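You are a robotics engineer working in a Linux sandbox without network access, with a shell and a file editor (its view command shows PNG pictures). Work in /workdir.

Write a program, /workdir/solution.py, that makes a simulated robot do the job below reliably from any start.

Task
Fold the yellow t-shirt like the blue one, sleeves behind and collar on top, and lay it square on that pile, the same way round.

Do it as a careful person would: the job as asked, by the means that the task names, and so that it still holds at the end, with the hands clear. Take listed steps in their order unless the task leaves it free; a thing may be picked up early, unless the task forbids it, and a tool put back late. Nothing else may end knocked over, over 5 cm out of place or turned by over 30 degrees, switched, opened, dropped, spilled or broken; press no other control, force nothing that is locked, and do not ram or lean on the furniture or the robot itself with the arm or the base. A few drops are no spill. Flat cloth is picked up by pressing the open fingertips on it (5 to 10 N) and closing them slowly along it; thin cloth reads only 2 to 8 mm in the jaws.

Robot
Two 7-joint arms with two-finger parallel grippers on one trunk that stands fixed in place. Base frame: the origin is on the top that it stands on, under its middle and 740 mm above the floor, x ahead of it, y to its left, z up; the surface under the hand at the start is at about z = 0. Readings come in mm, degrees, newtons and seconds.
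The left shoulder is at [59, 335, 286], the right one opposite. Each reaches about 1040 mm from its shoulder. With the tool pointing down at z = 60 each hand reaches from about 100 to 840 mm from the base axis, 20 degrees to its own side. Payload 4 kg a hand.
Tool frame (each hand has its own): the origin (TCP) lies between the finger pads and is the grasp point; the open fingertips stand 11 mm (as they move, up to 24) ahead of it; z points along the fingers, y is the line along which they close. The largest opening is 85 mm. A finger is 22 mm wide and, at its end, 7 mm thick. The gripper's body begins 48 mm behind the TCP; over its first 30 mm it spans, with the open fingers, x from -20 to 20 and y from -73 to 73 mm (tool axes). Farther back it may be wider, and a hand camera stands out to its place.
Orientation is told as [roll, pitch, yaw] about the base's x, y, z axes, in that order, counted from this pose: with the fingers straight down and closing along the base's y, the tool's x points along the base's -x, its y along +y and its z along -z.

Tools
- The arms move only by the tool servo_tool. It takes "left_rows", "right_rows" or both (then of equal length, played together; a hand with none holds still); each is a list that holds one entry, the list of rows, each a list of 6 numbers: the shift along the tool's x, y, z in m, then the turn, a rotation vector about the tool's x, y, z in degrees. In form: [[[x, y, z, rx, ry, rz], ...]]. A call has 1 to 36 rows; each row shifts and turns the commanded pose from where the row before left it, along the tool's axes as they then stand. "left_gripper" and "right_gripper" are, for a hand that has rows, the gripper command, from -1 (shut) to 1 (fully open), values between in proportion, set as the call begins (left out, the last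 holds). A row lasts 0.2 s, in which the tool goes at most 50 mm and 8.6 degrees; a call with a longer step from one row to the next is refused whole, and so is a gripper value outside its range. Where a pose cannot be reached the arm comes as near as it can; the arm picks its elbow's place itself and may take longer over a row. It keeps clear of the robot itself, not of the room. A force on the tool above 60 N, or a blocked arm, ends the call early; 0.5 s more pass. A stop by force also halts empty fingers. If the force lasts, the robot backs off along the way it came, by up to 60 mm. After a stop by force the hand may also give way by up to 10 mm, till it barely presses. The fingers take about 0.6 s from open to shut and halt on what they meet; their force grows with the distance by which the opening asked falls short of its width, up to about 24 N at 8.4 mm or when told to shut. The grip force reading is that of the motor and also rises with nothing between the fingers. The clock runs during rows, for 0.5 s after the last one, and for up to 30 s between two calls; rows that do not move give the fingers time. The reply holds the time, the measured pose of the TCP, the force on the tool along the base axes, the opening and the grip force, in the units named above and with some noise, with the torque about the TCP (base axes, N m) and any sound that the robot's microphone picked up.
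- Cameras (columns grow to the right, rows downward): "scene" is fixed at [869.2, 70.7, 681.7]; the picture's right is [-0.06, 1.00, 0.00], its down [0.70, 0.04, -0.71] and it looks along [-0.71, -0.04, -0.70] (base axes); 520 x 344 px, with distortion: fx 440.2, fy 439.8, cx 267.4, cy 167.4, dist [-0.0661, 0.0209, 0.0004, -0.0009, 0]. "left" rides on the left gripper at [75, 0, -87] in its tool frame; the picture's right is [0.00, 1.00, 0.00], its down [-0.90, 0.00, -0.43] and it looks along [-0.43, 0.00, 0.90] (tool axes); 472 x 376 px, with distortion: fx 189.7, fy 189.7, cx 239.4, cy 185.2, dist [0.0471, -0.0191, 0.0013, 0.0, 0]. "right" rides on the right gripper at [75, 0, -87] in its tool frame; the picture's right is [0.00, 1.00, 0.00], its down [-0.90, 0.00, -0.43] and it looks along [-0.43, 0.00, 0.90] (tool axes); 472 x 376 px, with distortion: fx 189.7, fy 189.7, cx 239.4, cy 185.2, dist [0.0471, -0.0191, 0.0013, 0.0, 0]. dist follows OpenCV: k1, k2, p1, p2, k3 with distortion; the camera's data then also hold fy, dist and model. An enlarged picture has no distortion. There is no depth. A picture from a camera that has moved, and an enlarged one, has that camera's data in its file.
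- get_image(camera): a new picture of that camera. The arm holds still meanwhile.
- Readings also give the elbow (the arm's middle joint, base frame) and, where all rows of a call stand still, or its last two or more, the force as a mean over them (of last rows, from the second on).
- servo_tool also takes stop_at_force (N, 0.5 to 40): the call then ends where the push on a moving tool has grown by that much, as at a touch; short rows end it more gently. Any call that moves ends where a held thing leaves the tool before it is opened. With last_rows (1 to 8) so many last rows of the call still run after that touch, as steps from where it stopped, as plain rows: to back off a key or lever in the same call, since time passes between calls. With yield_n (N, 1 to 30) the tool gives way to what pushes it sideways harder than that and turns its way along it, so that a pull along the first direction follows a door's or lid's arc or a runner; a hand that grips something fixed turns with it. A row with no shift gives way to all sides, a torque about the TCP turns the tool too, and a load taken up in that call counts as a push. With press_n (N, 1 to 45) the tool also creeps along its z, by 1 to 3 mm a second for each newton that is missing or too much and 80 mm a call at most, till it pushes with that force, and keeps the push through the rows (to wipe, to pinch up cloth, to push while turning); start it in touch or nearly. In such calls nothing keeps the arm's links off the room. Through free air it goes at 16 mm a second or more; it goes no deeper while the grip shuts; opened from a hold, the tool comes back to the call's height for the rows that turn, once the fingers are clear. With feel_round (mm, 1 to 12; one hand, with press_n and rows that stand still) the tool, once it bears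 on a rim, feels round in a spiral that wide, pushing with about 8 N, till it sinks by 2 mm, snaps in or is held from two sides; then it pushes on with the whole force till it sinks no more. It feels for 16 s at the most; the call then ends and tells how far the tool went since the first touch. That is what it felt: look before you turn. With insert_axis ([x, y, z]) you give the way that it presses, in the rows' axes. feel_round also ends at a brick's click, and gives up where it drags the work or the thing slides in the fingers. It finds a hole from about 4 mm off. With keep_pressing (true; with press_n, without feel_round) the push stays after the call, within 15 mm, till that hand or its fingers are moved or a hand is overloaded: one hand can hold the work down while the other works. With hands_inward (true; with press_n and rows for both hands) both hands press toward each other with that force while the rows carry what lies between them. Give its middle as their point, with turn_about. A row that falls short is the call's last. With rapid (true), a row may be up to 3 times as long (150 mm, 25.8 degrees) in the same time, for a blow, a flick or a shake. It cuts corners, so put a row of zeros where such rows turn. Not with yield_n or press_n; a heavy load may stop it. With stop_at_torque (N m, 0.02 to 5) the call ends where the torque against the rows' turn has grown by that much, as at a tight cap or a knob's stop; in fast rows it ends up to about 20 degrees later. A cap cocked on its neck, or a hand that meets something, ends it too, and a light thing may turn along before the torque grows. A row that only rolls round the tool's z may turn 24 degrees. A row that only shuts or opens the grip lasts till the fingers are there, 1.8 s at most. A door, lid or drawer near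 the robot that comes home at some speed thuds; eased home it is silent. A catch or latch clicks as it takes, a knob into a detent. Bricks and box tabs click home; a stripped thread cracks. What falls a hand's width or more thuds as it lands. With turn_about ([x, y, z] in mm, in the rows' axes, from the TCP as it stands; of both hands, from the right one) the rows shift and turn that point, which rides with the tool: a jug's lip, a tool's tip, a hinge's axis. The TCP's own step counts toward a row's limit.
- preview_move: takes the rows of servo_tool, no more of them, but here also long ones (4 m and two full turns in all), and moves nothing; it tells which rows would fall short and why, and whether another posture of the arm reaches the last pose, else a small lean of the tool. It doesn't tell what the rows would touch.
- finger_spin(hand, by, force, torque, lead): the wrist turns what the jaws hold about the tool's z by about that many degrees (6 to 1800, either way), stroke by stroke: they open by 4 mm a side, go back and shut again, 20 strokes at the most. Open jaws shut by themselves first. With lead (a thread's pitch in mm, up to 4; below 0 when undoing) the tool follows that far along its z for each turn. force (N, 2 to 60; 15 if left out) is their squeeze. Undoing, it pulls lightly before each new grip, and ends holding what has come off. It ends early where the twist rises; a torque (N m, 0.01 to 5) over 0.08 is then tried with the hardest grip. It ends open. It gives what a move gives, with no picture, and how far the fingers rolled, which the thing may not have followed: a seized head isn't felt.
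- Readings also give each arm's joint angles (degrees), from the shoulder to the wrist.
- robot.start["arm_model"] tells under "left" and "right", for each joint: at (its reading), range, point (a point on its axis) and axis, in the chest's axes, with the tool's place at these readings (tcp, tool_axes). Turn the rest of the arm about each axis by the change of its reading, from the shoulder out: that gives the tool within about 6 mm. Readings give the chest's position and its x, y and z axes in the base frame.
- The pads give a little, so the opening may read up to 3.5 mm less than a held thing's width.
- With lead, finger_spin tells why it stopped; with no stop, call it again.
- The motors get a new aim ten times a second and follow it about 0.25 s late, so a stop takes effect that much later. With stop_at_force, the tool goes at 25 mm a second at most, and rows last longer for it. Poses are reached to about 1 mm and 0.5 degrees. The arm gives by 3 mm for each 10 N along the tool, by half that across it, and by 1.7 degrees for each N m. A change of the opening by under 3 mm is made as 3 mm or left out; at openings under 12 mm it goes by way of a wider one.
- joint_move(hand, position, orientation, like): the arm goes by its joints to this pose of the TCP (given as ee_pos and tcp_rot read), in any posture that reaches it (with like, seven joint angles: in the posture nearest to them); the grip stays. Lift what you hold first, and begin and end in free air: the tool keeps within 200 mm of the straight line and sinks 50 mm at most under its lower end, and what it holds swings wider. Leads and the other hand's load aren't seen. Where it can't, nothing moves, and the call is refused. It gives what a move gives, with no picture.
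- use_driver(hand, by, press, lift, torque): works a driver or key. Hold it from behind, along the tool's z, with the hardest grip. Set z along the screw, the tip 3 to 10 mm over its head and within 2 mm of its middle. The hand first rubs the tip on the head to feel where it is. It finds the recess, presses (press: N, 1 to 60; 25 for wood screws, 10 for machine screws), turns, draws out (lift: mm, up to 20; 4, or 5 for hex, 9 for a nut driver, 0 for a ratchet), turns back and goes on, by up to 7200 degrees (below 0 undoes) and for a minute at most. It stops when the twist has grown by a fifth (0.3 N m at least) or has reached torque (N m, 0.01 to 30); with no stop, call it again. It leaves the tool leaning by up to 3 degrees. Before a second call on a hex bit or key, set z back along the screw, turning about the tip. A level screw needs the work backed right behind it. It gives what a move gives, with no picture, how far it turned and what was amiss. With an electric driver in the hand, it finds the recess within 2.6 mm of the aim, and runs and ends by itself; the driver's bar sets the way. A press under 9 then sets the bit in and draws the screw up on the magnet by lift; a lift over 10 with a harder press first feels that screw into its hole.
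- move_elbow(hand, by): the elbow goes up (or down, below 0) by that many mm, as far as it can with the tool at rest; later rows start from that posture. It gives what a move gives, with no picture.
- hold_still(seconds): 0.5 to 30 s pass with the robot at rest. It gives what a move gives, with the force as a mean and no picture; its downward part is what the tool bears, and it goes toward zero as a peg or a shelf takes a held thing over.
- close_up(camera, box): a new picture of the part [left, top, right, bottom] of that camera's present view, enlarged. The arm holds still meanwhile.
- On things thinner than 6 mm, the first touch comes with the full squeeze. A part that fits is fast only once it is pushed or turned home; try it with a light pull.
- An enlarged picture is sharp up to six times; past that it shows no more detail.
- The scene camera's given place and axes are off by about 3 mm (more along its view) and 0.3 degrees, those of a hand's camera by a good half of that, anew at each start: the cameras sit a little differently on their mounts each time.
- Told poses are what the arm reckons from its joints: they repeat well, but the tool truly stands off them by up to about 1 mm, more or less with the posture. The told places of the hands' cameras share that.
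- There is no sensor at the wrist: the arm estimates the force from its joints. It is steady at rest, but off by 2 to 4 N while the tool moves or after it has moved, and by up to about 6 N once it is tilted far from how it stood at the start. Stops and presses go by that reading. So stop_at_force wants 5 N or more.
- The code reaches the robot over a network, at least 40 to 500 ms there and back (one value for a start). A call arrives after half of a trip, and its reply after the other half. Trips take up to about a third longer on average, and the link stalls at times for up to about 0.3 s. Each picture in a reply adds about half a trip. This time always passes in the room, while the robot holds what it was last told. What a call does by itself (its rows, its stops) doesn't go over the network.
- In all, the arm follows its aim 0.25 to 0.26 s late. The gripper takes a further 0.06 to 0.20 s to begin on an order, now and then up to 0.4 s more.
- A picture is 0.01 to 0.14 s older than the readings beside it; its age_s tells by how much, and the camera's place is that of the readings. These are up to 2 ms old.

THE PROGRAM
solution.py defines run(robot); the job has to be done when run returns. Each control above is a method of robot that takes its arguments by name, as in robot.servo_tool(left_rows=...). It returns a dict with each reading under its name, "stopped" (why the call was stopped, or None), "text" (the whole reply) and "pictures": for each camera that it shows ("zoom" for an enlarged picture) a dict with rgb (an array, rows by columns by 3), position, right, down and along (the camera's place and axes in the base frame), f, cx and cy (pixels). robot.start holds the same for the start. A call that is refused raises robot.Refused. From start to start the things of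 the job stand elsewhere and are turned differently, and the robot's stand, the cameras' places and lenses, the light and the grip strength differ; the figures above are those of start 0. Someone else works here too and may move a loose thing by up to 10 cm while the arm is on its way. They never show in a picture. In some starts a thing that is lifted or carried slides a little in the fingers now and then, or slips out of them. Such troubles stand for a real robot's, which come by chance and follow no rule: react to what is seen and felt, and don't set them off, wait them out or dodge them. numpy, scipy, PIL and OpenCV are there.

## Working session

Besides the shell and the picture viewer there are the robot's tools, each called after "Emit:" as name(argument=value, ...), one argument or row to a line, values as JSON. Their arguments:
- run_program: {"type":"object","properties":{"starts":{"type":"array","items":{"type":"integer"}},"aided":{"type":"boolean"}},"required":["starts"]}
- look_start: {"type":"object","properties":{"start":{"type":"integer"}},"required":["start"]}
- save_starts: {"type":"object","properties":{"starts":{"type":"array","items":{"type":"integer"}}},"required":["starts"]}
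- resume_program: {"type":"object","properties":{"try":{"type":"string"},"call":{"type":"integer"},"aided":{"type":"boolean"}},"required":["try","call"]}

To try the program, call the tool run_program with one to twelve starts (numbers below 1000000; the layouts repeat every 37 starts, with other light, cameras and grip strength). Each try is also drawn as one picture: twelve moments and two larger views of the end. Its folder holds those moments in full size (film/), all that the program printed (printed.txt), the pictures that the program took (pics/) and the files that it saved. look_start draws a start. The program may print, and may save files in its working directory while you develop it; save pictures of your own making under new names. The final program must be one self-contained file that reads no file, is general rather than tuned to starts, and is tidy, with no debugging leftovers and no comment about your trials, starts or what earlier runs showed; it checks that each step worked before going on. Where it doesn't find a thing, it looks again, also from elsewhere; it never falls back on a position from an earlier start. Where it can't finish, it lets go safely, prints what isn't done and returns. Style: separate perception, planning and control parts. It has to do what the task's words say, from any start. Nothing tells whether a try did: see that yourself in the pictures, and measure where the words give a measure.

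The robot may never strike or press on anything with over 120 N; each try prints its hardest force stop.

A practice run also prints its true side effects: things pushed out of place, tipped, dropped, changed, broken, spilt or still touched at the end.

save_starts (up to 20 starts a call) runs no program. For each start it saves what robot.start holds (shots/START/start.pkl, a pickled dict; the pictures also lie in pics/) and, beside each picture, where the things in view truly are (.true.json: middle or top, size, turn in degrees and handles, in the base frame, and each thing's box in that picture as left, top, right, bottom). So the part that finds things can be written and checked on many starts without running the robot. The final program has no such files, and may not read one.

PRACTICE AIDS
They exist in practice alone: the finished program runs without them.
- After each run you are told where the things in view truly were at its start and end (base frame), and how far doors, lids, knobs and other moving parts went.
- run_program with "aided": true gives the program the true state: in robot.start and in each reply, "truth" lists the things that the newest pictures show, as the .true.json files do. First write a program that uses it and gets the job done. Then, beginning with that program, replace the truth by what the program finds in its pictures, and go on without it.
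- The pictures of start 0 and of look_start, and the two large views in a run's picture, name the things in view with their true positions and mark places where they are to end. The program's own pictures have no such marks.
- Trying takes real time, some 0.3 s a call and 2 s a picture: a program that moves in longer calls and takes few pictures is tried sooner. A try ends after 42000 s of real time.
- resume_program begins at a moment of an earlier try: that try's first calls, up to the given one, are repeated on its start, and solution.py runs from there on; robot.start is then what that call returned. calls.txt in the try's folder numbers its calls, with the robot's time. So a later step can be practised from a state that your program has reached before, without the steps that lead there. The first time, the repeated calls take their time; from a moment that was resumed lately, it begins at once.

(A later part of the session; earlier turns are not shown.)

```bash
cd /workdir && cat src/00_head.py src/10_see.py
```

```text
"""Fold the yellow t-shirt and lay it square on the pile of folded shirts.

The shirt is spread out, laid face down, folded at both sides and in half, and
turned over on to the pile. Every step starts from a new look at the shirt.
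Lengths are in mm and angles in degrees, in the robot's base frame.
"""
from dataclasses import dataclass
from itertools import permutations

import cv2
import numpy as np
from scipy.spatial import cKDTree
from scipy.spatial.transform import Rotation

HANDS = ("left", "right")

# Half the outline of the flat shirt: (across from the middle, along from the neck).
HALF_PATTERN = np.array([(52, 0), (140, 45), (238, 102), (205, 178), (158, 178), (158, 438)], float)
PATTERN = np.vstack([HALF_PATTERN, HALF_PATTERN[::-1] * (-1, 1)])
BODY_WIDTH, BODY_LENGTH, SLEEVE_SPAN = 316.0, 438.0, 476.0
FOLDED_WIDTH, FOLDED_LENGTH = 180.0, 220.0
# The side creases run in toward the hem, which then stays hidden behind the chest: their (u, v) at both ends.
CREASE_U, CREASE_V = (97.0, 80.0), (0.0, BODY_LENGTH)
PILE_SIZE, PILE_HEIGHT = np.array([189.0, 229.0]), 42.0
CORNERS = np.array([(-1, -1), (1, -1), (1, 1), (-1, 1)]) / 2
PILE_CORNERS = CORNERS * PILE_SIZE

# Where the robot stands on the table: middle and radius of its three feet.
FEET = (((59, 335), 50), ((59, -335), 50), ((0, 0), 45))


# ================================================================ geometry

def length(v):
    return np.sqrt(np.einsum("...i,...i", v, v))[..., None]


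def dot(a, b):
    return (a * b).sum(-1, keepdims=True)


def cross(a, b):
    return a[..., [1, 2, 0]] * b[..., [2, 0, 1]] - a[..., [2, 0, 1]] * b[..., [1, 2, 0]]


def unit(v):
    return v / np.maximum(length(v), 1e-9)


def distance(a, b):
    return float(np.linalg.norm(np.subtract(a, b)))


def left_of(v):
    return np.stack([-v[..., 1], v[..., 0]], -1)


def direction(angle):
    return np.stack([np.cos(np.radians(angle)), np.sin(np.radians(angle))], -1)


def bearing(v):
    return np.degrees(np.arctan2(v[..., 1], v[..., 0]))


def nearest_turn(angle, reference):
    return angle + 360 * np.round((reference - angle) / 360)


def dense(polygon, spacing):
    """Points all round a polygon."""
    return np.vstack([np.linspace(a, b, int(distance(a, b) / spacing) + 1, endpoint=False)
                      for a, b in zip(polygon, np.roll(polygon, -1, 0))])


def by_cost(entries):
    return sorted(entries, key=lambda entry: entry[0])


def mirrored(points):
    return np.vstack([points, np.array(points) * (-1, 1)]).astype(float)


@dataclass
class Frame:
    """Axes of a shirt on the table: v runs from the neck to the hem, u across."""
    origin: np.ndarray
    angle: float

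    @property
    def v(self):
        return direction(self.angle)

    @property
    def u(self):
        return left_of(self.v)

    def world(self, uv):
        return self.origin + np.asarray(uv, float) @ np.array([self.u, self.v])

    def local(self, xy):
        return (xy - self.origin) @ np.array([self.u, self.v]).T

    def moved(self, u, v, turn=0.0):
        return Frame(self.world((u, v)), self.angle + turn)


# ================================================================ perception

def project(picture, points):
    """Pixel columns and rows of points; far outside the picture where they are not in view."""
    ray = points - np.asarray(picture["position"])
    depth = ray @ np.asarray(picture["along"])
    x, y = (ray @ np.asarray(picture[axis]) / np.maximum(depth, 1) for axis in ("right", "down"))
    r2 = x * x + y * y
    k1, k2, p1, p2, k3 = picture.get("dist", (0,) * 5)
    gain = 1 + k1 * r2 + k2 * r2 ** 2 + k3 * r2 ** 3
    column = (x * gain + 2 * p1 * x * y + p2 * (r2 + 2 * x * x)) * picture["f"] + picture["cx"]
    row = (y * gain + p1 * (r2 + 2 * y * y) + 2 * p2 * x * y) * picture.get("fy", picture["f"]) + picture["cy"]
    unseen = (depth <= 1) | (r2 > 2.8)
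    return np.where(unseen, -999, column), np.where(unseen, -999, row)


def at_height(xy, height):
    return np.concatenate([xy, np.full(xy.shape[:-1] + (1,), float(height))], -1)


def spread(mask, cells):
    """The mask grown, or shrunk for a negative number, by so many cells."""
    disc = cv2.getStructuringElement(cv2.MORPH_ELLIPSE, (2 * abs(int(cells)) + 1,) * 2)
    return (cv2.dilate if cells > 0 else cv2.erode)(mask.astype(np.uint8), disc) > 0


class Grid:
    """A square of the table top, cut into cells."""

    def __init__(self, centre, radius, cell):
        self.corner, self.cell = np.asarray(centre, float) - radius, cell
        steps = np.arange(int(2 * radius / cell)) * cell
        self.points = self.corner + np.stack(np.meshgrid(steps, steps), -1)

    def sample(self, picture, height):
        """The picture as seen from above on a level plane, and which cells it covers."""
        column, row = project(picture, at_height(self.points, height))
        rows, columns = picture["rgb"].shape[:2]
        seen = (column >= 1) & (column < columns - 2) & (row >= 1) & (row < picture.get("free_rows", rows) - 2)
        rgb = cv2.remap(picture["rgb"].astype(np.float32), column.astype(np.float32), row.astype(np.float32),
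                        cv2.INTER_LINEAR, borderMode=cv2.BORDER_REPLICATE)
        return rgb, seen

    def fill(self, polygon):
        mask = np.zeros(self.points.shape[:2], np.uint8)
        cells = np.round((polygon - self.corner) / self.cell * 16).astype(np.int32)
        return cv2.fillPoly(mask, [cells], 1, shift=4) > 0

    def outlines(self, mask):
        """Outlines of the patches in a mask, the largest first."""
        found = cv2.findContours(mask.astype(np.uint8), cv2.RETR_EXTERNAL, cv2.CHAIN_APPROX_NONE)[0]
        return [c[:, 0] * self.cell + self.corner for c in sorted(found, key=cv2.contourArea, reverse=True)]

    def read(self, values, xy):
        cells = np.clip(np.round((xy - self.corner) / self.cell).astype(int), 0, len(values) - 1)
        return values[cells[..., 1], cells[..., 0]]


def area(outline):
    return cv2.contourArea(outline.astype(np.float32))


def middle(outline):
    m = cv2.moments(outline.astype(np.float32))
    return np.array([m["m10"], m["m01"]]) / m["m00"] if m["m00"] else outline.mean(0)


class Colours:
    """Cloth colours in a top view, judged against the table's colour in the same view."""

    def __init__(self, rgb, region):
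        red, green, blue = np.moveaxis(np.log(cv2.GaussianBlur(rgb, (0, 0), 0.9) + 4), -1, 0)
        warmth = red - blue
        hue = (green - blue) / np.maximum(warmth, 0.3)
        lit = region & (warmth > 0.3) & (hue > 0.4) & (red > np.log(30))
        if lit.sum() < 50:
            lit = np.ones_like(region)
        wood = lit & (hue <= np.percentile(hue[lit], 25) + 0.12)
        for _ in range(2):
            wood = lit & (hue <= np.median(hue[wood]) + 0.1)
        hue = hue - np.median(hue[wood])
        self.warmth = warmth - np.median(warmth[wood])
        self.brightness = green - np.median(green[wood])
        shade = np.maximum(-0.5 - self.brightness, 0)
        self.yellow = region & (hue > 0.115 + 0.04 * shade) & (self.warmth > -0.2) & (self.brightness > -1.5)
        self.blue = region & (self.warmth < -0.75) & (self.brightness > -1.6)
        self.red = region & (red - green > np.median((red - green)[wood]) + 0.33) & (self.brightness > -1.5)


def sharp_edges(grid, details, usable, floor, standing):
    """Some (point, outward normal) of lines along which both pictures get darker toward the floor."""
    slopes = [-np.stack(np.gradient(detail)[::-1], -1)[usable] for detail in details]
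    points, lines = grid.points[usable], []
    for normal in direction(np.arange(-150, 151, 1.0)):
        steps = np.minimum(*(slope @ normal - abs(slope @ left_of(normal)) for slope in slopes))
        on_edge = steps > 0.008
        for beyond in (28, 48):
            on_edge[on_edge] = grid.read(floor, points[on_edge] + normal * beyond) | (steps[on_edge] > 0.024)
        edge = np.zeros_like(usable)
        edge[usable] = on_edge
        votes = np.histogram(points[on_edge] @ normal, 250, (0, 1000), weights=steps[on_edge])[0]
        votes = np.convolve(votes, (1, 2, 1), "same")
        for peak in np.flatnonzero((votes > 1.2) & (votes >= np.roll(votes, 1)) & (votes > np.roll(votes, -1))):
            centre = normal * (peak * 4 + 2)
            if ((standing - centre) @ normal).max() < 10:
                along = centre + left_of(normal) * np.arange(-1000, 1000, 8.0)[:, None]
                along = along[grid.read(usable, along)]
                lines.append((votes[peak], centre, normal, along, grid.read(edge, along)))
    edges = []
    for share in (0.6, 0.5, 0.4, 0.3):
        for _, centre, normal, along, on_edge in sorted(lines, key=lambda line: -line[0]):
            inside = within(edges, along, 16)
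            if (on_edge & inside).sum() >= 7 / share and on_edge[inside].mean() > share:
                edges.append((centre, normal))
    return edges


def faint_edge(points, floor, standing):
    """A (point, outward normal) of the line that cuts off the most floor and the least table, if that is much."""
    best, edge = 1200, None
    for normal in direction(np.arange(-150, 151, 2.0)):
        gains = np.histogram(points @ normal, 250, (0, 1000), weights=np.where(floor, 1.0, -1.0))[0]
        gains = np.cumsum(gains[::-1])[::-1] * (np.arange(250) * 4 > (standing @ normal).max())
        if gains.max() > best:
            best, edge = gains.max(), (normal * (gains.argmax() * 4 + 10), normal)
    return edge


def within(edges, points, margin=0):
    inside = np.ones(points.shape[:-1], bool)
    for centre, normal in edges:
        inside &= (points - centre) @ normal < -margin
    return inside


def find_table(pictures, pile_corners):
    """The convex outline of the table ahead of the robot, or None.

    Seen from above on the table's plane, two pictures from different places
    agree on the table and on its edges, but not on the floor beyond them.
    """
    grid = Grid((350, 0), 850, 4.0)
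    details, darks = [], []
    usable = grid.points[..., 0] > 40
    for picture in pictures:
        rgb, seen = grid.sample(picture, 0)
        level = np.log(rgb[..., 0] + rgb[..., 1] + 16)
        details.append(cv2.GaussianBlur(level, (0, 0), 1.2) - cv2.GaussianBlur(level, (0, 0), 5))
        colours = Colours(rgb, seen & (length(grid.points - (300, 0))[..., 0] < 300))
        cloth = colours.yellow | spread(grid.fill(pile_corners), 3)
        darks.append(colours.brightness < -1)
        usable &= spread(seen, -3) & ~spread(spread(cloth, -8), 12)
    floor = (cv2.GaussianBlur(abs(details[0] - details[1]), (0, 0), 2) > 0.035) | darks[0] & darks[1]
    standing = np.vstack([pile_corners, [foot for foot, _ in FEET]])
    edges = sharp_edges(grid, details, usable, floor, standing)
    for _ in range(2):
        inside = usable & within(edges, grid.points, 45) & (abs(grid.points[..., 1]) < 600) & (grid.points[..., 0] > 250)
        edges += filter(None, [faint_edge(grid.points[inside], floor[inside], standing)])
    polygon = np.array([(-40, -600), (1000, -600), (1000, 600), (-40, 600)], np.float32)
    for centre, normal in edges:
        sheet = centre + np.array([(0, -3000), (0, 3000), (-3000, 3000), (-3000, -3000)]) @ [normal, left_of(normal)]
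        polygon = cv2.intersectConvexConvex(polygon, sheet.astype(np.float32))[1][:, 0]
    return polygon.astype(float) if edges else None


def find_patches(pictures, colour, table=None):
    """Rough places of yellow or blue cloth, the likeliest first."""
    grid = Grid((200, 0), 900, 4.0)
    region = length(grid.points - (100, 0))[..., 0] < 850
    if table is not None:
        region &= spread(grid.fill(table), 10)
    for foot, radius in FEET:
        region &= length(grid.points - foot)[..., 0] > radius
    patches = []
    for picture in pictures:
        rgb, seen = grid.sample(picture, 35)
        colours = Colours(rgb, seen & region)
        mask = getattr(colours, colour) & (colours.brightness > (-0.3 if colour == "yellow" else -1.2))
        if colour == "blue":
            mask &= np.log((rgb[..., 2] + 4) / (rgb[..., 0] + 4)) > -0.1
        for patch in grid.outlines(spread(spread(spread(mask, 2), -9), 7))[:3]:
            if area(patch) > 6000:
                patches.append((middle(patch), min(area(patch), 40000)))
    support = [sum(size for other, size in patches if distance(place, other) < 90) + own / 10 for place, own in patches]
    places = []
    for i in np.argsort(support)[::-1]:
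        if all(distance(patches[i][0], place) > 120 for place in places):
            places.append(patches[i][0])
    return places


@dataclass
class Shirt:
    """The yellow shirt as one picture shows it."""
    outline: np.ndarray
    whole: bool  # none of it is out of view
    print_area: float  # of the red part of its chest print
    print_place: np.ndarray
    blue: np.ndarray  # points round it where the blue shirt shows


def see_shirt(picture, centre, radius, height=3.0, table=None):
    grid = Grid(centre, radius + 90, 1.5)
    rgb, seen = grid.sample(picture, height)
    colours = Colours(rgb, seen if table is None else seen & spread(grid.fill(table), 8))
    outlines = grid.outlines(spread(spread(spread(colours.yellow, -1), 3), -2))
    if not outlines or area(outlines[0]) < 5000:
        return None
    outline = outlines[0]
    inner = spread(grid.fill(cv2.convexHull(outline.astype(np.float32))[:, 0]), -3) & spread(grid.fill(outline), 14)
    printed = spread(spread(inner & colours.red, -1), 1)
    seen[[0, -1]] = seen[:, [0, -1]] = False
    return Shirt(outline, grid.read(spread(seen, -3), outline).all(), printed.sum() * grid.cell ** 2,
                 grid.points[printed].mean(0) if printed.any() else middle(outline),
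                 grid.points[spread(colours.blue & (colours.brightness > -1) & ~inner, -5) & spread(inner, 45)])


def fit_rectangle(outline, guess=None):
    """A frame at the middle of the rectangle that most of the outline keeps to, and its size (across, along).

    The frame is turned like the guess, or else has v along the longer side.
    """
    centre, size, angle = cv2.minAreaRect(outline.astype(np.float32))
    angle += 90 * (round((guess.angle - angle) / 90) if guess else size[0] < size[1])
    fits = []
    for frame in (Frame(np.array(centre), angle + turn) for turn in np.arange(-10, 10.1, 0.5)):
        u, v = frame.local(outline).T
        flanks = [u[(abs(v) < 0.36 * np.ptp(v)) & (u * sign > 0)] for sign in (-1, 1)]
        ends = [v[(abs(u) < 0.35 * np.ptp(u)) & (v * sign > 0)] for sign in (-1, 1)]
        if min(map(len, flanks + ends)) > 10:
            misfit = sum(np.minimum((edge - np.median(edge)) ** 2, 49).mean() for edge in flanks + ends)
            edges = np.array([[np.median(flank) for flank in flanks], [np.percentile(ends[0], 15), np.percentile(ends[1], 85)]])
            fits.append((misfit, frame.moved(*edges.mean(1)), np.ptp(edges, axis=1)))
    return min(fits, key=lambda fit: fit[0])[1:] if fits else (Frame(np.array(centre), angle), np.ones(2))


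def see_pile(picture, centre, radius):
    """The frame of the pile's top shirt, its origin in the middle and v pointing away from the collar, or None."""
    grid = Grid(centre, radius + 60, 1.5)
    rgb, seen = grid.sample(picture, PILE_HEIGHT - 3)
    colours = Colours(rgb, seen)
    outlines = grid.outlines(spread(spread(colours.blue, -2), 2))
    if not outlines or not 0.72 < area(outlines[0]) / (FOLDED_WIDTH * FOLDED_LENGTH) < 1.2:
        return None
    frame, size = fit_rectangle(outlines[0])
    if abs(size - (FOLDED_WIDTH, FOLDED_LENGTH)).max() > 20:
        return None
    # The shoulders cut the corners of the collar end.
    u, v = frame.local(outlines[0]).T
    squareness = [sum((u * side + v * end).max() for side in (-1, 1)) for end in (-1, 1)]
    return frame.moved(0, 0, 0 if squareness[1] > squareness[0] else 180)


def inset_point(outline, tip, depth):
    """The point so far inside the cloth from a tip of its outline."""
    grid = Grid(tip, 40, 2.0)
    near = grid.fill(outline) & (length(grid.points - tip)[..., 0] < 40)
    return tip + depth * unit(grid.points[near].mean(0) - tip) if near.any() else tip


def find_tips(outline):
    """Corners that stick out of the cloth, each with the angle by which the outline turns there."""
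    hull = cv2.approxPolyDP(cv2.convexHull(outline.astype(np.float32)), 9, True)[:, 0].astype(float)
    edges = unit(np.roll(hull, -1, 0) - hull)
    turns = np.degrees(np.arccos(np.clip(dot(edges, np.roll(edges, 1, 0))[:, 0], -1, 1)))
    return hull, turns


def find_hem(outline):
    """The hem's two corners and the direction from it into the shirt, or None."""
    found = []
    for angle in range(0, 360, 10):
        frame = Frame(middle(outline), angle)
        for _ in range(2):
            u, v = frame.local(outline).T
            end = v > v.max() - 70
            corners = np.array([outline[np.argmax(np.where(end, v + side * u, -np.inf))] for side in (-1, 1)])
            frame = Frame(corners.mean(0), bearing(corners[1] - corners[0]) - 90)
        width = distance(*corners)
        u, v = frame.local(outline).T
        edge = v[(abs(u) < width / 2 - 25) & (v > -70)]
        flanks = [u[(u * side > 0) & (abs(v + 65) < 35)] * side for side in (-1, 1)]
        if abs(width - BODY_WIDTH + 12) > 32 or len(edge) < 100 or min(map(len, flanks)) < 20:
            continue
        flaws = sorted(abs(flank - width / 2).max() / 32 for flank in flanks)
        flaw = max(abs(edge).max() / 22, flaws[0], min(flaws[1], 2 * flaws[0] + abs(edge).max() / 20))
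        if flaw < 1:
            found.append((flaw + min(flaws[1], 2) + abs(width - BODY_WIDTH + 6) / 30, corners, -frame.v))
    return min(found, key=lambda hem: hem[0])[1:] if found else None


def crease(v):
    """How far from the middle a side is folded."""
    return np.interp(v, CREASE_V, CREASE_U)


def folded_pattern(sides):
    """The shirt's outline once these sides are folded over."""
    u, v = dense(PATTERN, 10).T
    return np.stack([np.where(np.isin(np.sign(u), sides), np.clip(u, -crease(v), crease(v)), u), v], -1)


def match(outline, pattern, frame):
    """The frame, from a first guess, that lays the pattern on the outline, and the offset at each pattern point."""
    points = dense(pattern, 5)
    tree = cKDTree(outline)
    frame = Frame(frame.origin + middle(outline) - middle(frame.world(pattern)), frame.angle)
    for _ in range(25):
        placed = frame.world(points)
        gaps, nearest = tree.query(placed)
        weights = 1 / (1 + (gaps / 8) ** 2)
        centre = weights @ placed / weights.sum()
        pull, arms = outline[nearest] - placed, placed - centre
        turn = np.degrees(weights @ dot(left_of(arms), pull)[:, 0] / (weights @ dot(arms, arms)[:, 0]))
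        swung = Frame(centre, 0).local(frame.origin)
        frame = Frame(Frame(centre, turn).world(swung) + weights @ pull / weights.sum(), frame.angle + turn)
    uv = frame.local(outline)
    gaps = np.concatenate([tree.query(frame.world(points))[0], cKDTree(points).query(uv)[0]])
    return frame, np.vstack([points, uv]), gaps


def fit_pattern(outline, sides, guess):
    """The shirt's frame with these sides folded, and its worst flaw as a share of what may pass.

    The tip of a sleeve that is not yet folded may be turned under: the fold takes it along.
    """
    frame, uv, gaps = match(outline, folded_pattern(sides), guess)
    on_sleeve = (abs(uv[:, 0]) > BODY_WIDTH / 2 - 12) & (uv[:, 1] < 215) & ~np.isin(np.sign(uv[:, 0]), sides)
    allowed = np.where(on_sleeve, 76 if sides else 64, 28 if sides else 24)
    return frame, max(np.percentile(gaps[~on_sleeve], 80) / (12 if sides else 10), (gaps / allowed).max())


def body_width(outline, frame):
    """The flat shirt's width under the sleeves."""
    u, v = frame.local(outline).T
    return sum(np.median(abs(u[(abs(v - 235) < 25) & (u * side > 0)])) for side in (-1, 1))


def like_a_hem(outline, one, other):
    """Whether the outline runs straight from one tip to the other, about as far as the hem is wide."""
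    gaps = cKDTree(outline).query(np.linspace(one, other, 20))[0]
    return 225 < distance(one, other) < BODY_WIDTH + 20 and gaps.max() < 14


def tip_pairs(outline, held=()):
    """Pairs of points to lift the shirt by, the best first: like a hem's corners, or else far apart.

    What hung lowest from the places just held is a corner of the shirt. Taken with the further of those places,
    it leads in a few turns to the two sleeves, from which the hem hangs free.
    """
    tips, turns = find_tips(outline)
    points = [inset_point(outline, tip, 17) for tip in tips]
    sag = apart = np.zeros(len(tips))
    if len(held):
        apart = cKDTree(held).query(tips)[0]
        sag = apart if len(held) == 1 else abs((tips - held[0]) @ left_of(unit(held[1] - held[0])))
    opened = area(outline) > BODY_LENGTH * BODY_WIDTH / 2
    pairs = []
    for i, j in permutations(range(len(tips)), 2):
        worth = distance(tips[i], tips[j]) + 0.1 * (turns[i] + turns[j])
        if opened and min(turns[i], turns[j]) > 50 and like_a_hem(outline, tips[i], tips[j]) and not 0 < apart[i] < 60:
            worth += 2000
        elif len(held):
            worth += 3 * sag[i] + turns[i] - 3 * apart[j]
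        if distance(points[i], points[j]) > 140 and (sag[i], i) > (sag[j], j):
            pairs.append((-worth, np.array([points[i], points[j]])))
    return [pair for _, pair in by_cost(pairs)]


def side_points(outline, frame, side):
    """Where to pinch the sleeve and the hem corner of one side, as (distance from the middle, v)."""
    uv = frame.local(outline) * (side, 1)
    sleeve = uv[np.argmax(np.where(uv[:, 1] < 230, uv @ (1, -0.36), -np.inf))]
    return sleeve + (-15, 8), uv[np.argmax(uv @ (1, 1))] + (-8, -11)


def hem_of_strip(outline, frame):
    """Once both sides are folded: the hem's middle (u), half the distance of two hands on it, and its v.

    Last comes how far the outer layer of cloth ends short of the inner one, which shows as a step in the outline.
    """
    u, v = frame.local(outline).T
    end = u[v > v.max() - 50]
    centre, width = (end.max() + end.min()) / 2, np.ptp(end)
    hem = np.median(v[(v > v.max() - 25) & (abs(u - centre) < width / 2 - 10)])
    step = hem - max(v[(u - centre) * side > width / 2 - 6].max() for side in (-1, 1))
    return centre, width / 2 - 10, hem, min(step, 30) if step > 12 else 0


def see_folded(outline, guess):
    """The folded shirt's frame, turned like the guess, its size, and its flaws as a share of what may pass."""
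    frame, size = fit_rectangle(outline, guess)
    sticking_out = (abs(frame.local(outline)) - size / 2).max()
    return frame, size, max(abs(size - PILE_SIZE).max() / 24, sticking_out / 15, (1 - area(outline) / size.prod()) / 0.12)


def lies_as_before(picture, point, outline, height, table, pile):
    """Whether, round the point, the cloth still keeps to the outline and the pile to its place."""
    grid = Grid(point, 220, 2.5)
    near, before = length(grid.points - point)[..., 0] < 55, grid.fill(outline)
    rgb, seen = grid.sample(picture, height)
    seen &= grid.fill(table) | spread(before, 30) & (height > PILE_HEIGHT)
    colours = Colours(rgb, seen & ~spread(rgb[..., 0] > 245, 2))
    cloth = colours.yellow | colours.red | (colours.brightness > 0.4)
    changed = colours.yellow & ~spread(before, 6) | spread(before, -6) & ~spread(cloth, 3)
    changed |= colours.blue & ~spread(before, 6) & ~spread(grid.fill(pile.world(PILE_CORNERS)), 16)
    return (changed & seen & near).sum() * grid.cell ** 2 < 500
```

```bash
cd /workdir && cat src/20_arm.py src/30_moves.py
```

```text
# ================================================================ planning: what the arms can do
# A pose is (x, y, z of the fingertips, heading of the hand's camera, lean toward x, lean toward y).

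SHOULDER = {"left": np.array([59.0, 335.0, 286.0]), "right": np.array([59.0, -335.0, 286.0])}
UPPER_ARM, FOREARM, HAND, FINGER = 421.0, 314.0, 310.0, 24.0
JOINT_LOW = np.array([-175, -126, -175, 2, -175, -117, -175.0])
JOINT_HIGH = np.array([175, 126, 175, 145, 175, 117, 175.0])
JOINT_MARGIN = np.array([30, 20, 30, 7, 30, 14, 25.0])
JOINT_SIGN = {"left": np.array([-1, 1, 1, 1, 1, 1, 1.0]), "right": np.array([1, 1, -1, 1, -1, 1, -1.0])}
ELBOW_SWIVELS = np.array([-65, -32, 0, 32, 65.0])
SIDE_LEANS = (-18, 0, 18)
PARK = {"left": np.array([380, 520, 300, 0, 0, 0.0]), "right": np.array([380, -520, 300, 0, 0, 0.0])}
# An arm is a chain of balls from the shoulder to the fingers; the slack covers the model's error.
BALL_RADIUS = np.array([52, 50, 50, 50, 46, 46, 46, 46, 46, 46, 42, 34, 22, 22, 16.0])
BALL_SLACK = np.array([8, 15, 22, 30, 25, 20, 12, 6, 5, 4, 3, 3, 3, 3, 3.0])
FEASIBLE = 9.0  # highest cost of a plan that is carried out
UP = np.array([0, 0, 1.0])


def tool_axes(pose):
    lean = np.radians(pose[..., 4:6])
    angle, toward, heading = length(lean), unit(lean), direction(pose[..., 3])
    share = dot(heading, toward)
    z = np.concatenate([toward * np.sin(angle), -np.cos(angle)], -1)
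    x = np.concatenate([heading + toward * share * (np.cos(angle) - 1), share * np.sin(angle)], -1)
    return x, cross(z, x), z


def azimuth(hand, pose):
    return bearing(pose[..., :2] - SHOULDER[hand][:2])


def elbow_and_wrist(hand, pose, swivel=0.0):
    wrist = pose[..., :3] - tool_axes(pose)[2] * (HAND + FINGER)
    out = unit(wrist - SHOULDER[hand])
    span = np.clip(length(wrist - SHOULDER[hand]), 120, UPPER_ARM + FOREARM - 1)
    up = unit(UP - out * out[..., 2:])
    up = up * np.cos(np.radians(swivel)) + cross(out, up) * np.sin(np.radians(swivel))
    ahead = (UPPER_ARM ** 2 - FOREARM ** 2 + span ** 2) / (2 * span)
    return SHOULDER[hand] + out * ahead + up * np.sqrt(np.maximum(UPPER_ARM ** 2 - ahead ** 2, 0)), wrist


def strain(hand, pose):
    """How far a pose lies outside the arm's easy range of stretch and wrist bend."""
    elbow, wrist = elbow_and_wrist(hand, pose)
    span = length(wrist - SHOULDER[hand])[..., 0]
    bend = np.degrees(np.arccos(np.clip(dot(unit(wrist - elbow), tool_axes(pose)[2])[..., 0], -1, 1)))
    return (np.maximum(span - 712, 0) + np.maximum(280 - span, 0) + 3 * np.maximum(bend - 102, 0)
            + 5 * np.maximum(length(pose[..., 4:6])[..., 0] - 62, 0))


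def lean_into_reach(hand, poses, level):
    """The poses with the least lean added that brings them in reach, and a cost for each.

    Poses marked level only lean about the line of closing, so that both fingers meet the table,
    and the fingertips' lower corner then takes the place of their middle.
    """
    outward, heading = unit(poses[:, :2] - SHOULDER[hand][:2]), direction(poses[:, 3])
    toward = np.where(level[:, None], heading * np.where(dot(heading, outward) < 0, -1, 1), outward)
    leans = np.arange(-40, 61, 2.0)
    options = np.repeat(poses[:, None], len(leans), 1)
    options[..., 4:6] += toward[:, None] * leans[:, None]
    strains = strain(hand, options)
    rows, best = np.arange(len(poses)), np.argmin(strains + 0.1 * abs(leans), -1)
    poses = options[rows, best]
    lean = length(poses[:, 4:])
    poses[level, :3] += np.hstack([unit(poses[:, 4:]) * np.minimum(lean / 2, 7), 10 * np.sin(np.radians(lean))])[level]
    return poses, 0.3 * strains[rows, best] + np.where(level, lean[:, 0] / 20, leans[best] / 32) ** 2


def dodge(poses):
    """The poses, with those well above the table moved out of the way of the arms' columns."""
    poses = poses.copy()
    for shoulder in SHOULDER.values():
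        offset = poses[..., :2] - shoulder[:2]
        poses[..., :2] += unit(offset) * np.maximum(np.clip(poses[..., 2:3] * 1.6, 0, 132) - length(offset), 0)
    return poses


def joints_for(hand, pose, swivel=0.0):
    def turn(a, b, axis):
        return np.degrees(np.arctan2(dot(cross(a, b), axis), dot(a, b)))

    elbow, wrist = elbow_and_wrist(hand, pose, swivel)
    _, y, z = tool_axes(pose)
    upper, fore = unit(elbow - SHOULDER[hand]), unit(wrist - elbow)
    axis4, axis2, axis6 = unit(cross(upper, fore)), unit(cross(UP, upper)), unit(cross(fore, z))
    axis2 = axis2 * np.where(dot(axis2, axis4) < 0, -1, 1)
    axis6 = axis6 * np.where(dot(axis6, axis4) < -0.3, -1, 1)
    return np.concatenate([turn(np.array([0, 1.0, 0]), axis2, UP), turn(UP, upper, axis2), turn(axis2, axis4, upper),
                           turn(upper, fore, axis4), turn(axis4, axis6, fore), turn(fore, z, axis6),
                           turn(axis6, -y, z)], -1)


def forward(hand, joints):
    """Fingertip point, tool axes, and a point and the axis of each joint."""
    cos, sin = np.cos(np.radians(joints))[..., None], np.sin(np.radians(joints))[..., None]
    x, y, z = (np.zeros(joints.shape[:-1] + (3,)) + axis for axis in np.eye(3))
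    point, points, axes = x * 0 + SHOULDER[hand], [], []
    for i in range(7):
        point = point + z * {3: UPPER_ARM, 5: FOREARM}.get(i, 0)
        points.append(point)
        axes.append(y if i % 2 else z)
        c, s = cos[..., i, :], sin[..., i, :]
        if i % 2:
            z, x = z * c + x * s, x * c - z * s
        else:
            x, y = x * c + y * s, y * c - x * s
    return point + z * (HAND + FINGER), (-x, -y, z), np.stack(points, -2), np.stack(axes, -2)


def follow(hand, joints, poses):
    """The joint angles along the poses when the arm follows them with the least joint motion."""
    course = []
    for pose in np.moveaxis(poses, -2, 0):
        goal = tool_axes(pose)
        for _ in range(2):
            tip, tool, points, axes = forward(hand, joints)
            error = np.concatenate([(pose[..., :3] - tip) / 1000, sum(map(cross, tool, goal)) / 2], -1)
            effect = np.concatenate([cross(axes, (tip[..., None, :] - points) / 1000), axes], -1)
            damped = np.swapaxes(effect, -1, -2) @ effect + 1e-4 * np.eye(6)
            joints = joints + np.degrees(effect @ np.linalg.solve(damped, error[..., None]))[..., 0]
        course.append(joints)
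    return np.stack(course, -2)


def balls(hand, joints):
    tip, (x, y, z), points, _ = forward(hand, joints)
    shoulder, elbow, wrist = SHOULDER[hand], points[..., 3, :], points[..., 5, :]
    quarters = (0.25, 0.5, 0.75, 1)
    return np.stack([shoulder + (elbow - shoulder) * q for q in quarters] + [elbow + (wrist - elbow) * q for q in quarters]
                    + [wrist + z * 80, wrist + z * 150, wrist + z * 215, tip - z * 125 + x * 75,
                       tip - z * 75 + y * 40, tip - z * 75 - y * 40, tip - z * 20], -2)


def crowding(gap, wanted):
    return 4 * np.maximum(1 - gap / wanted, 0) ** 2 + 0.3 * np.maximum(-gap, 0)


def room_cost(arm):
    """How close an arm comes to the trunk, the arms' feet and the table."""
    cost = crowding(length(arm[..., :2])[..., 0] - BALL_RADIUS - 25, BALL_SLACK + 15).max(-1)
    for shoulder in SHOULDER.values():
        offset = arm[..., 8:, :] - shoulder
        offset[..., 2] = np.maximum(offset[..., 2] - 20, 0)
        cost = cost + crowding(length(offset)[..., 0] - BALL_RADIUS[8:] - 66, 20).max(-1)
    return cost + crowding(arm[..., :14, 2] - BALL_RADIUS[:14] * 0.8, np.repeat([120, 8], 7)).max(-1)


def pair_cost(arm, other):
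    """How close two arms come to each other."""
    gap = length(arm[..., :, None, :] - other[..., None, :, :])[..., 0] - BALL_RADIUS[:, None] - BALL_RADIUS
    return crowding(gap, BALL_SLACK[:, None] + BALL_SLACK + 8).max((-1, -2))


def joint_cost(joints):
    return crowding(np.minimum(joints - JOINT_LOW, JOINT_HIGH - joints), JOINT_MARGIN).max(-1)


@dataclass
class Plan:
    """Poses for each hand that takes part, and the joint angles to begin with."""
    cost: float
    poses: dict
    joints: dict

    @property
    def rating(self):
        """The cost as it counts in a sum over several moves."""
        return self.cost ** 2 / 4 if self.cost <= FEASIBLE else 60 + self.cost

    def part(self, first, last=None):
        return {hand: poses[first:last] for hand, poses in self.poses.items()}


def postures(hand, track, level, steps, start=None):
    """The ways for one arm to follow a track: poses, first joint angles, balls and costs at each step.

    With start, the present pose and joint angles, the arm goes on from there.
    """
    swivels = np.zeros(1) if start else ELBOW_SWIVELS
    poses, costs = [], []
    for side_lean in SIDE_LEANS:
        leaning = dodge(track)
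        leaning[:, 4:] += direction(track[:, 3]) * side_lean
        leaning, cost = lean_into_reach(hand, leaning, level)
        for flip in (180 * round((start[0][3] - track[0, 3]) / 180),) if start else (0, 180):
            turned = leaning + (0, 0, 0, flip, 0, 0)
            if start:
                turned[0] = start[0]
            else:
                twist = turned[:, 3] - np.unwrap(azimuth(hand, turned), period=360)
                turned[:, 3] -= 360 * np.round((twist.max() + twist.min()) / 720)
            poses += [turned] * len(swivels)
            costs += list((cost.max() + cost.mean()) / 2 + (swivels / 90) ** 2 + (side_lean / 40) ** 2)
    poses = np.array(poses)
    before = np.minimum(steps.astype(int), len(track) - 2)
    share = (steps - before)[:, None]
    first = np.tile(start[1], (len(poses), 1)) if start else joints_for(
        hand, poses[:, 0], np.resize(swivels, len(poses))[:, None])
    course = follow(hand, first, dodge(poses[:, before] * (1 - share) + poses[:, before + 1] * share))
    arm = balls(hand, course)
    jumps = abs(np.diff(course, axis=1, prepend=course[:, :1])).max(-1)
    cost = (room_cost(arm) + joint_cost(course) + 0.5 * crowding(abs(course[..., 5]), 15)
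            + 0.1 * np.maximum(jumps - 25, 0) + np.array(costs)[:, None])
    return poses, course[:, 0], arm, np.nan_to_num(cost, nan=1e6)


def plan_tracks(tracks, level, starts=None):
    """The best hands and postures for one or two tracks of poses.

    With starts, a dict by hand in the order of the tracks, the arms go on from where they are.
    """
    strides = np.diff(tracks, axis=1)
    counts = np.maximum(length(strides[..., :3]) / 80, length(strides[..., 3:]) / 18).max(0)[:, 0].astype(int) + 1
    steps = np.concatenate([[0]] + [i + np.arange(1, n + 1) / n for i, n in enumerate(counts)])
    orders = [tuple(starts)] if starts else [HANDS, HANDS[::-1]] if len(tracks) == 2 else [("left",), ("right",)]

    def crossing(hands):
        return sum(length(track[:, :2] - SHOULDER[hand][:2]).mean() for hand, track in zip(hands, tracks))

    best = Plan(np.inf, {}, {})
    for hands in sorted(orders, key=crossing):
        if len(hands) == 2 and crossing(hands) > min(map(crossing, orders)) + 0.8 * distance(*tracks[:, 0, :2]):
            continue
        ways = [postures(hand, track, level, steps, starts and starts[hand]) for hand, track in zip(hands, tracks)]
        alone = ways[0][3] if len(hands) == 1 else ways[0][3][:, None] + ways[1][3]
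        ranking = np.argsort(alone.max(-1), axis=None)[:360]
        for batch in np.array_split(ranking, len(ranking) // 20 + 1):
            picks = np.unravel_index(batch, alone.shape[:-1])
            cost = alone[picks]
            if cost[0].max() > best.cost:
                break
            if len(hands) == 2:
                cost = cost + pair_cost(ways[0][2][picks[0]], ways[1][2][picks[1]])
            i = np.nanargmin(cost.max(-1))
            if cost[i].max() < best.cost:
                best = Plan(float(cost[i].max()), {h: way[0][pick[i]] for h, way, pick in zip(hands, ways, picks)},
                            {h: way[1][pick[i]] for h, way, pick in zip(hands, ways, picks)})
    return best


def viewpoints(target, away):
    """Hands and poses, the best first, that see the target point from above and from so far away."""
    found = []
    for hand in HANDS:
        outward = unit(target[:2] - SHOULDER[hand][:2])
        twist, lean, side = (a.ravel() for a in np.meshgrid((-90, -45, 0, 45, 90), np.arange(-30, 46, 3), (-12, 0, 12)))
        poses = np.zeros((len(lean), 6))
        poses[:, 3] = bearing(outward) + twist
        poses[:, 4:] = outward * lean[:, None] + left_of(outward) * side[:, None]
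        x, _, z = tool_axes(poses)
        sight = unit(z - 0.1 * x)
        poses[:, :3] = target - sight * away - x * 75 + z * (87 + FINGER)
        joints = joints_for(hand, poses)
        arm = balls(hand, joints)
        other = HANDS[hand == "left"]
        cost = (np.degrees(np.arccos(-sight[:, 2])) / 6 + abs(twist) / 90 + 0.3 * strain(hand, poses) + room_cost(arm)
                + joint_cost(joints) + pair_cost(arm, balls(other, joints_for(other, PARK[other]))))
        found.append((np.nanmin(cost) + distance(target[:2], SHOULDER[hand][:2]) / 150, hand, poses[np.nanargmin(cost)]))
    return [(hand, pose) for _, hand, pose in sorted(found, key=lambda entry: entry[0])]


# ================================================================ planning: moves with the cloth

HOVER = 170.0  # height above a pinch from which the hands come down
HEM_HALF = BODY_WIDTH / 2 - 9  # half the distance of the hands on the hem
SLEEVE_HALF = SLEEVE_SPAN / 2 - 10  # the same on the sleeves, and the most on any two tips
OVERRUN = 22.0  # by so much a lay to full length drags the shirt past its mark
SHORT_RUN = 280.0  # length of a lay that only puts the shirt down between two grasps
THINNEST = 0.9  # opening that tells of cloth between the shut fingers
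PINCH, RELEASE = 2, -6  # places of the pinch and of the first pose of letting go in a move's plan


@dataclass
class Move:
    """Pinch the cloth at the first poses of the tracks, carry it along them and let go at the last."""
    tracks: np.ndarray  # hand, step, pose
    stride: float = 45.0  # longest step in one row
    opening: float = 34.0  # of the fingers before the pinch
    thickness: float = THINNEST  # that the pinched cloth has at least
    sweep: np.ndarray = None  # stroke of the opening fingers that wipes the cloth off them
    opens_out: bool = False  # it is worth finishing even with one hand

    def plan(self, starts=None):
        """Adds two poses that come down, unless the hands already hold the cloth, and six that let go and leave."""
        tracks = []
        for track in self.tracks:
            end = track[-1]
            if self.sweep is None:
                leave = [end - np.r_[tool_axes(end)[2] * back, 0, 0, 0] for back in (1, 3, 6, 25, 55)]
            else:
                leave = [end + np.r_[self.sweep * share, rise, 0, 0, 0]
                         for share, rise in ((0, -1), (0.05, -2), (0.4, -3), (1, -3), (1.1, 25))]
            above = np.r_[leave[-1][:2], end[2] + HOVER, end[3], end[4:] / 2]
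            approach = [] if starts else [track[0] + (0, 0, rise, 0, 0, 0) for rise in (HOVER, 30)]
            tracks.append([*approach, *track, *leave, above])
        level = np.zeros(len(tracks[0]), bool)
        level[1:PINCH + 1] = not starts
        level[RELEASE - 1:-1] = self.sweep is not None
        return plan_tracks(np.array(tracks), level, starts)


def grip(centre, angle, half, height, lean=0.0):
    """Two hands side by side, or one for half = 0, closing along the angle and leaning back against it."""
    along, across = direction(angle), left_of(direction(angle))
    splay = 0.25 * max(110 - half, 0)
    return [[*(centre + across * side * half), height, angle + 90, *(-along * lean - across * side * splay)]
            for side in ((1, -1) if half else (0,))]


def tracks_of(grips):
    return np.swapaxes(np.array(grips, float), 0, 1)


def turns_to(angle, start, period=360):
    """The ways to count an angle that the hands can turn to from the start."""
    options = angle + period * (np.round((start - angle) / period) + np.arange(-1, 2))
    return options[abs(options - start) <= 0.58 * period + 15]


def swing_over(start, start_angle, end, end_angle, half, height, lean=0.0):
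    """Grips that carry hanging cloth from one place to another, turning it where the arms have most room."""
    turn = end_angle - start_angle
    pull = min(abs(turn) / 120 + 0.2, 0.8)
    via = (start + end) / 2 * (1 - pull) + np.array([390.0, 0]) * pull
    return [grip((1 - t) ** 2 * start + 2 * t * (1 - t) * (2 * via - (start + end) / 2) + t * t * end,
                 start_angle + turn * t, half, height, lean * t) for t in (0.25, 0.5, 0.75, 1)]


def drape(frame, angle, half, hang, run):
    """Grips that lay cloth hanging so far down over a run from the frame's origin along its v."""
    steps = ((-7, hang + 17), (18, 0.1 * hang + 0.9 * run - 28), (0.59 * run, 0.49 * run), (run, 8))
    return [grip(frame.world((0, v)), angle, half, height) for v, height in steps]


def pull_out(point, height, inward, frame):
    """Lift the shirt by one point and put it down in the frame."""
    angle = bearing(inward)
    grips = [grip(point, angle, 0, height), grip(point, angle, 0, height + 110), grip(point + inward * 60, angle, 0, 350),
             *drape(frame, angle, 0, 400, SHORT_RUN)]
    return Move(tracks_of(grips), stride=55, opens_out=True)


def short_lay(frame, angle, half):
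    """Put down the shirt that hangs stretched between the hands."""
    return drape(frame, angle, half, SHORT_RUN + 15, SHORT_RUN)


def spread_out(tips, frame, end_angle):
    """Lift the shirt by two tips, stretch it on the way to the first pose of a short lay, and put it down."""
    centre, angle, half = tips.mean(0), bearing(tips[0] - tips[1]) - 90, distance(*tips) / 2
    slack = min(half, SLEEVE_HALF - 40)
    grips = [grip(centre, angle, half, 0), grip(centre, angle, slack, 110), grip(centre, angle, max(slack, 125), 300),
             *swing_over(centre, angle, frame.world((0, -7)), end_angle, max(slack, 140), 380),
             *short_lay(frame, end_angle, SLEEVE_HALF)]
    return Move(tracks_of(grips), stride=55, opens_out=True)


def hem_lay(corners, inward, frame, end_angle, run, roll=0.0):
    """Lift the shirt by its hem corners and lay it out in the frame.

    Hanging sleeves droop toward the face that last lay down, and are caught under the shirt if it is laid on that face.
    Carrying the hem low for the length of roll turns the chest over first.
    """
    centre, angle = corners.mean(0), bearing(inward)
    half, frame = distance(*corners) / 2 - 6, frame.moved(0, -OVERRUN * (run > SHORT_RUN))
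    lift = ((60, 230), (roll, 230), (roll + 10, 400)) if roll else ((110, 330),)
    grips = [grip(centre + inward * 4, angle, half, 0), grip(centre + inward * 38, angle, min(half, HEM_HALF), 100),
             *(grip(centre + inward * ahead, angle, HEM_HALF, height) for ahead, height in lift),
             *swing_over(centre + inward * lift[-1][0], angle, frame.world((0, -7)), end_angle, HEM_HALF, BODY_LENGTH + 27)[:-1],
             *drape(frame, end_angle, HEM_HALF, BODY_LENGTH, run)]
    return Move(tracks_of(grips), stride=55, sweep=frame.v * 30, opens_out=True)


def side_fold(frame, side, sleeve=(222, 110), corner=(148, 427)):
    """Fold one side over on to the back, by its sleeve and its hem corner, given as (distance from the middle, v)."""
    outward = frame.u * side
    tracks = []
    for u, v in (sleeve, corner):
        radius = u - crease(v) - 10.5
        turns = np.radians([0, 25, 50, 75, 100, 125, 145, 165, 180])
        tracks.append([[*frame.world((side * (u - radius * (1 - np.cos(turn))), v)),
                        0.85 * radius * np.sin(turn) + 16 * turn / np.pi, bearing(outward) + 90,
                        *(outward * 30 * (turn / np.pi) ** 1.5)] for turn in turns])
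    return Move(np.array(tracks))


def half_fold(frame, middle_u=0.0, half=CREASE_U[1] - 10, hem=BODY_LENGTH + 5, step=0.0):
    """Fold the hem up to the collar; where its layers end a step apart, the fingers take so much more."""
    start, end = hem - 6 - step / 2, 2 * (FOLDED_LENGTH + 13) - hem + 22 + step
    radius = (start - end) / 2
    return Move(tracks_of([
        grip(frame.world((middle_u * (1 - turn / np.pi), start - radius * (1 - np.cos(turn)))), frame.angle + 180, half,
             0.7 * radius * np.sin(turn) + 24 * turn / np.pi, 30 * (turn / np.pi) ** 1.5)
        for turn in np.radians(np.arange(0, 181, 20))]), stride=48, opening=34 + step)


def carry(frame, fold, half, bite, pile, touch, hang_lean, end_lean):
    """Lift the folded shirt so far in from its fold, and lay it face up on the pile, collar first.

    The fingers have to take all layers; else the side folds open while the shirt hangs.
    """
    angle, held = frame.angle + 180, fold - bite
    end_angle, collar_end = nearest_turn(pile.angle, angle), pile.moved(0, 4 - fold / 2)
    grips = [grip(frame.world((0, held - back)), angle, half, height)
             for back, height in ((0, 1), (13, 60), (78, 180), (138, 270))]
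    grips += swing_over(frame.world((0, held - 138)), angle, collar_end.world((0, touch)), end_angle, half,
                        PILE_HEIGHT + 250, hang_lean)
    steps = ((touch, 190 - bite, 0), (touch + 35, 177 - bite, 0.1), (110, 127 - bite, 0.4), (held - 35, 60, 0.8), (held - 9, 16, 1))
    grips += [grip(collar_end.world((0, v)), end_angle, half, PILE_HEIGHT + height, hang_lean + (end_lean - hang_lean) * share)
              for v, height, share in steps]
    return Move(tracks_of(grips), stride=40, opening=2 * bite + 10, thickness=4.2)
```

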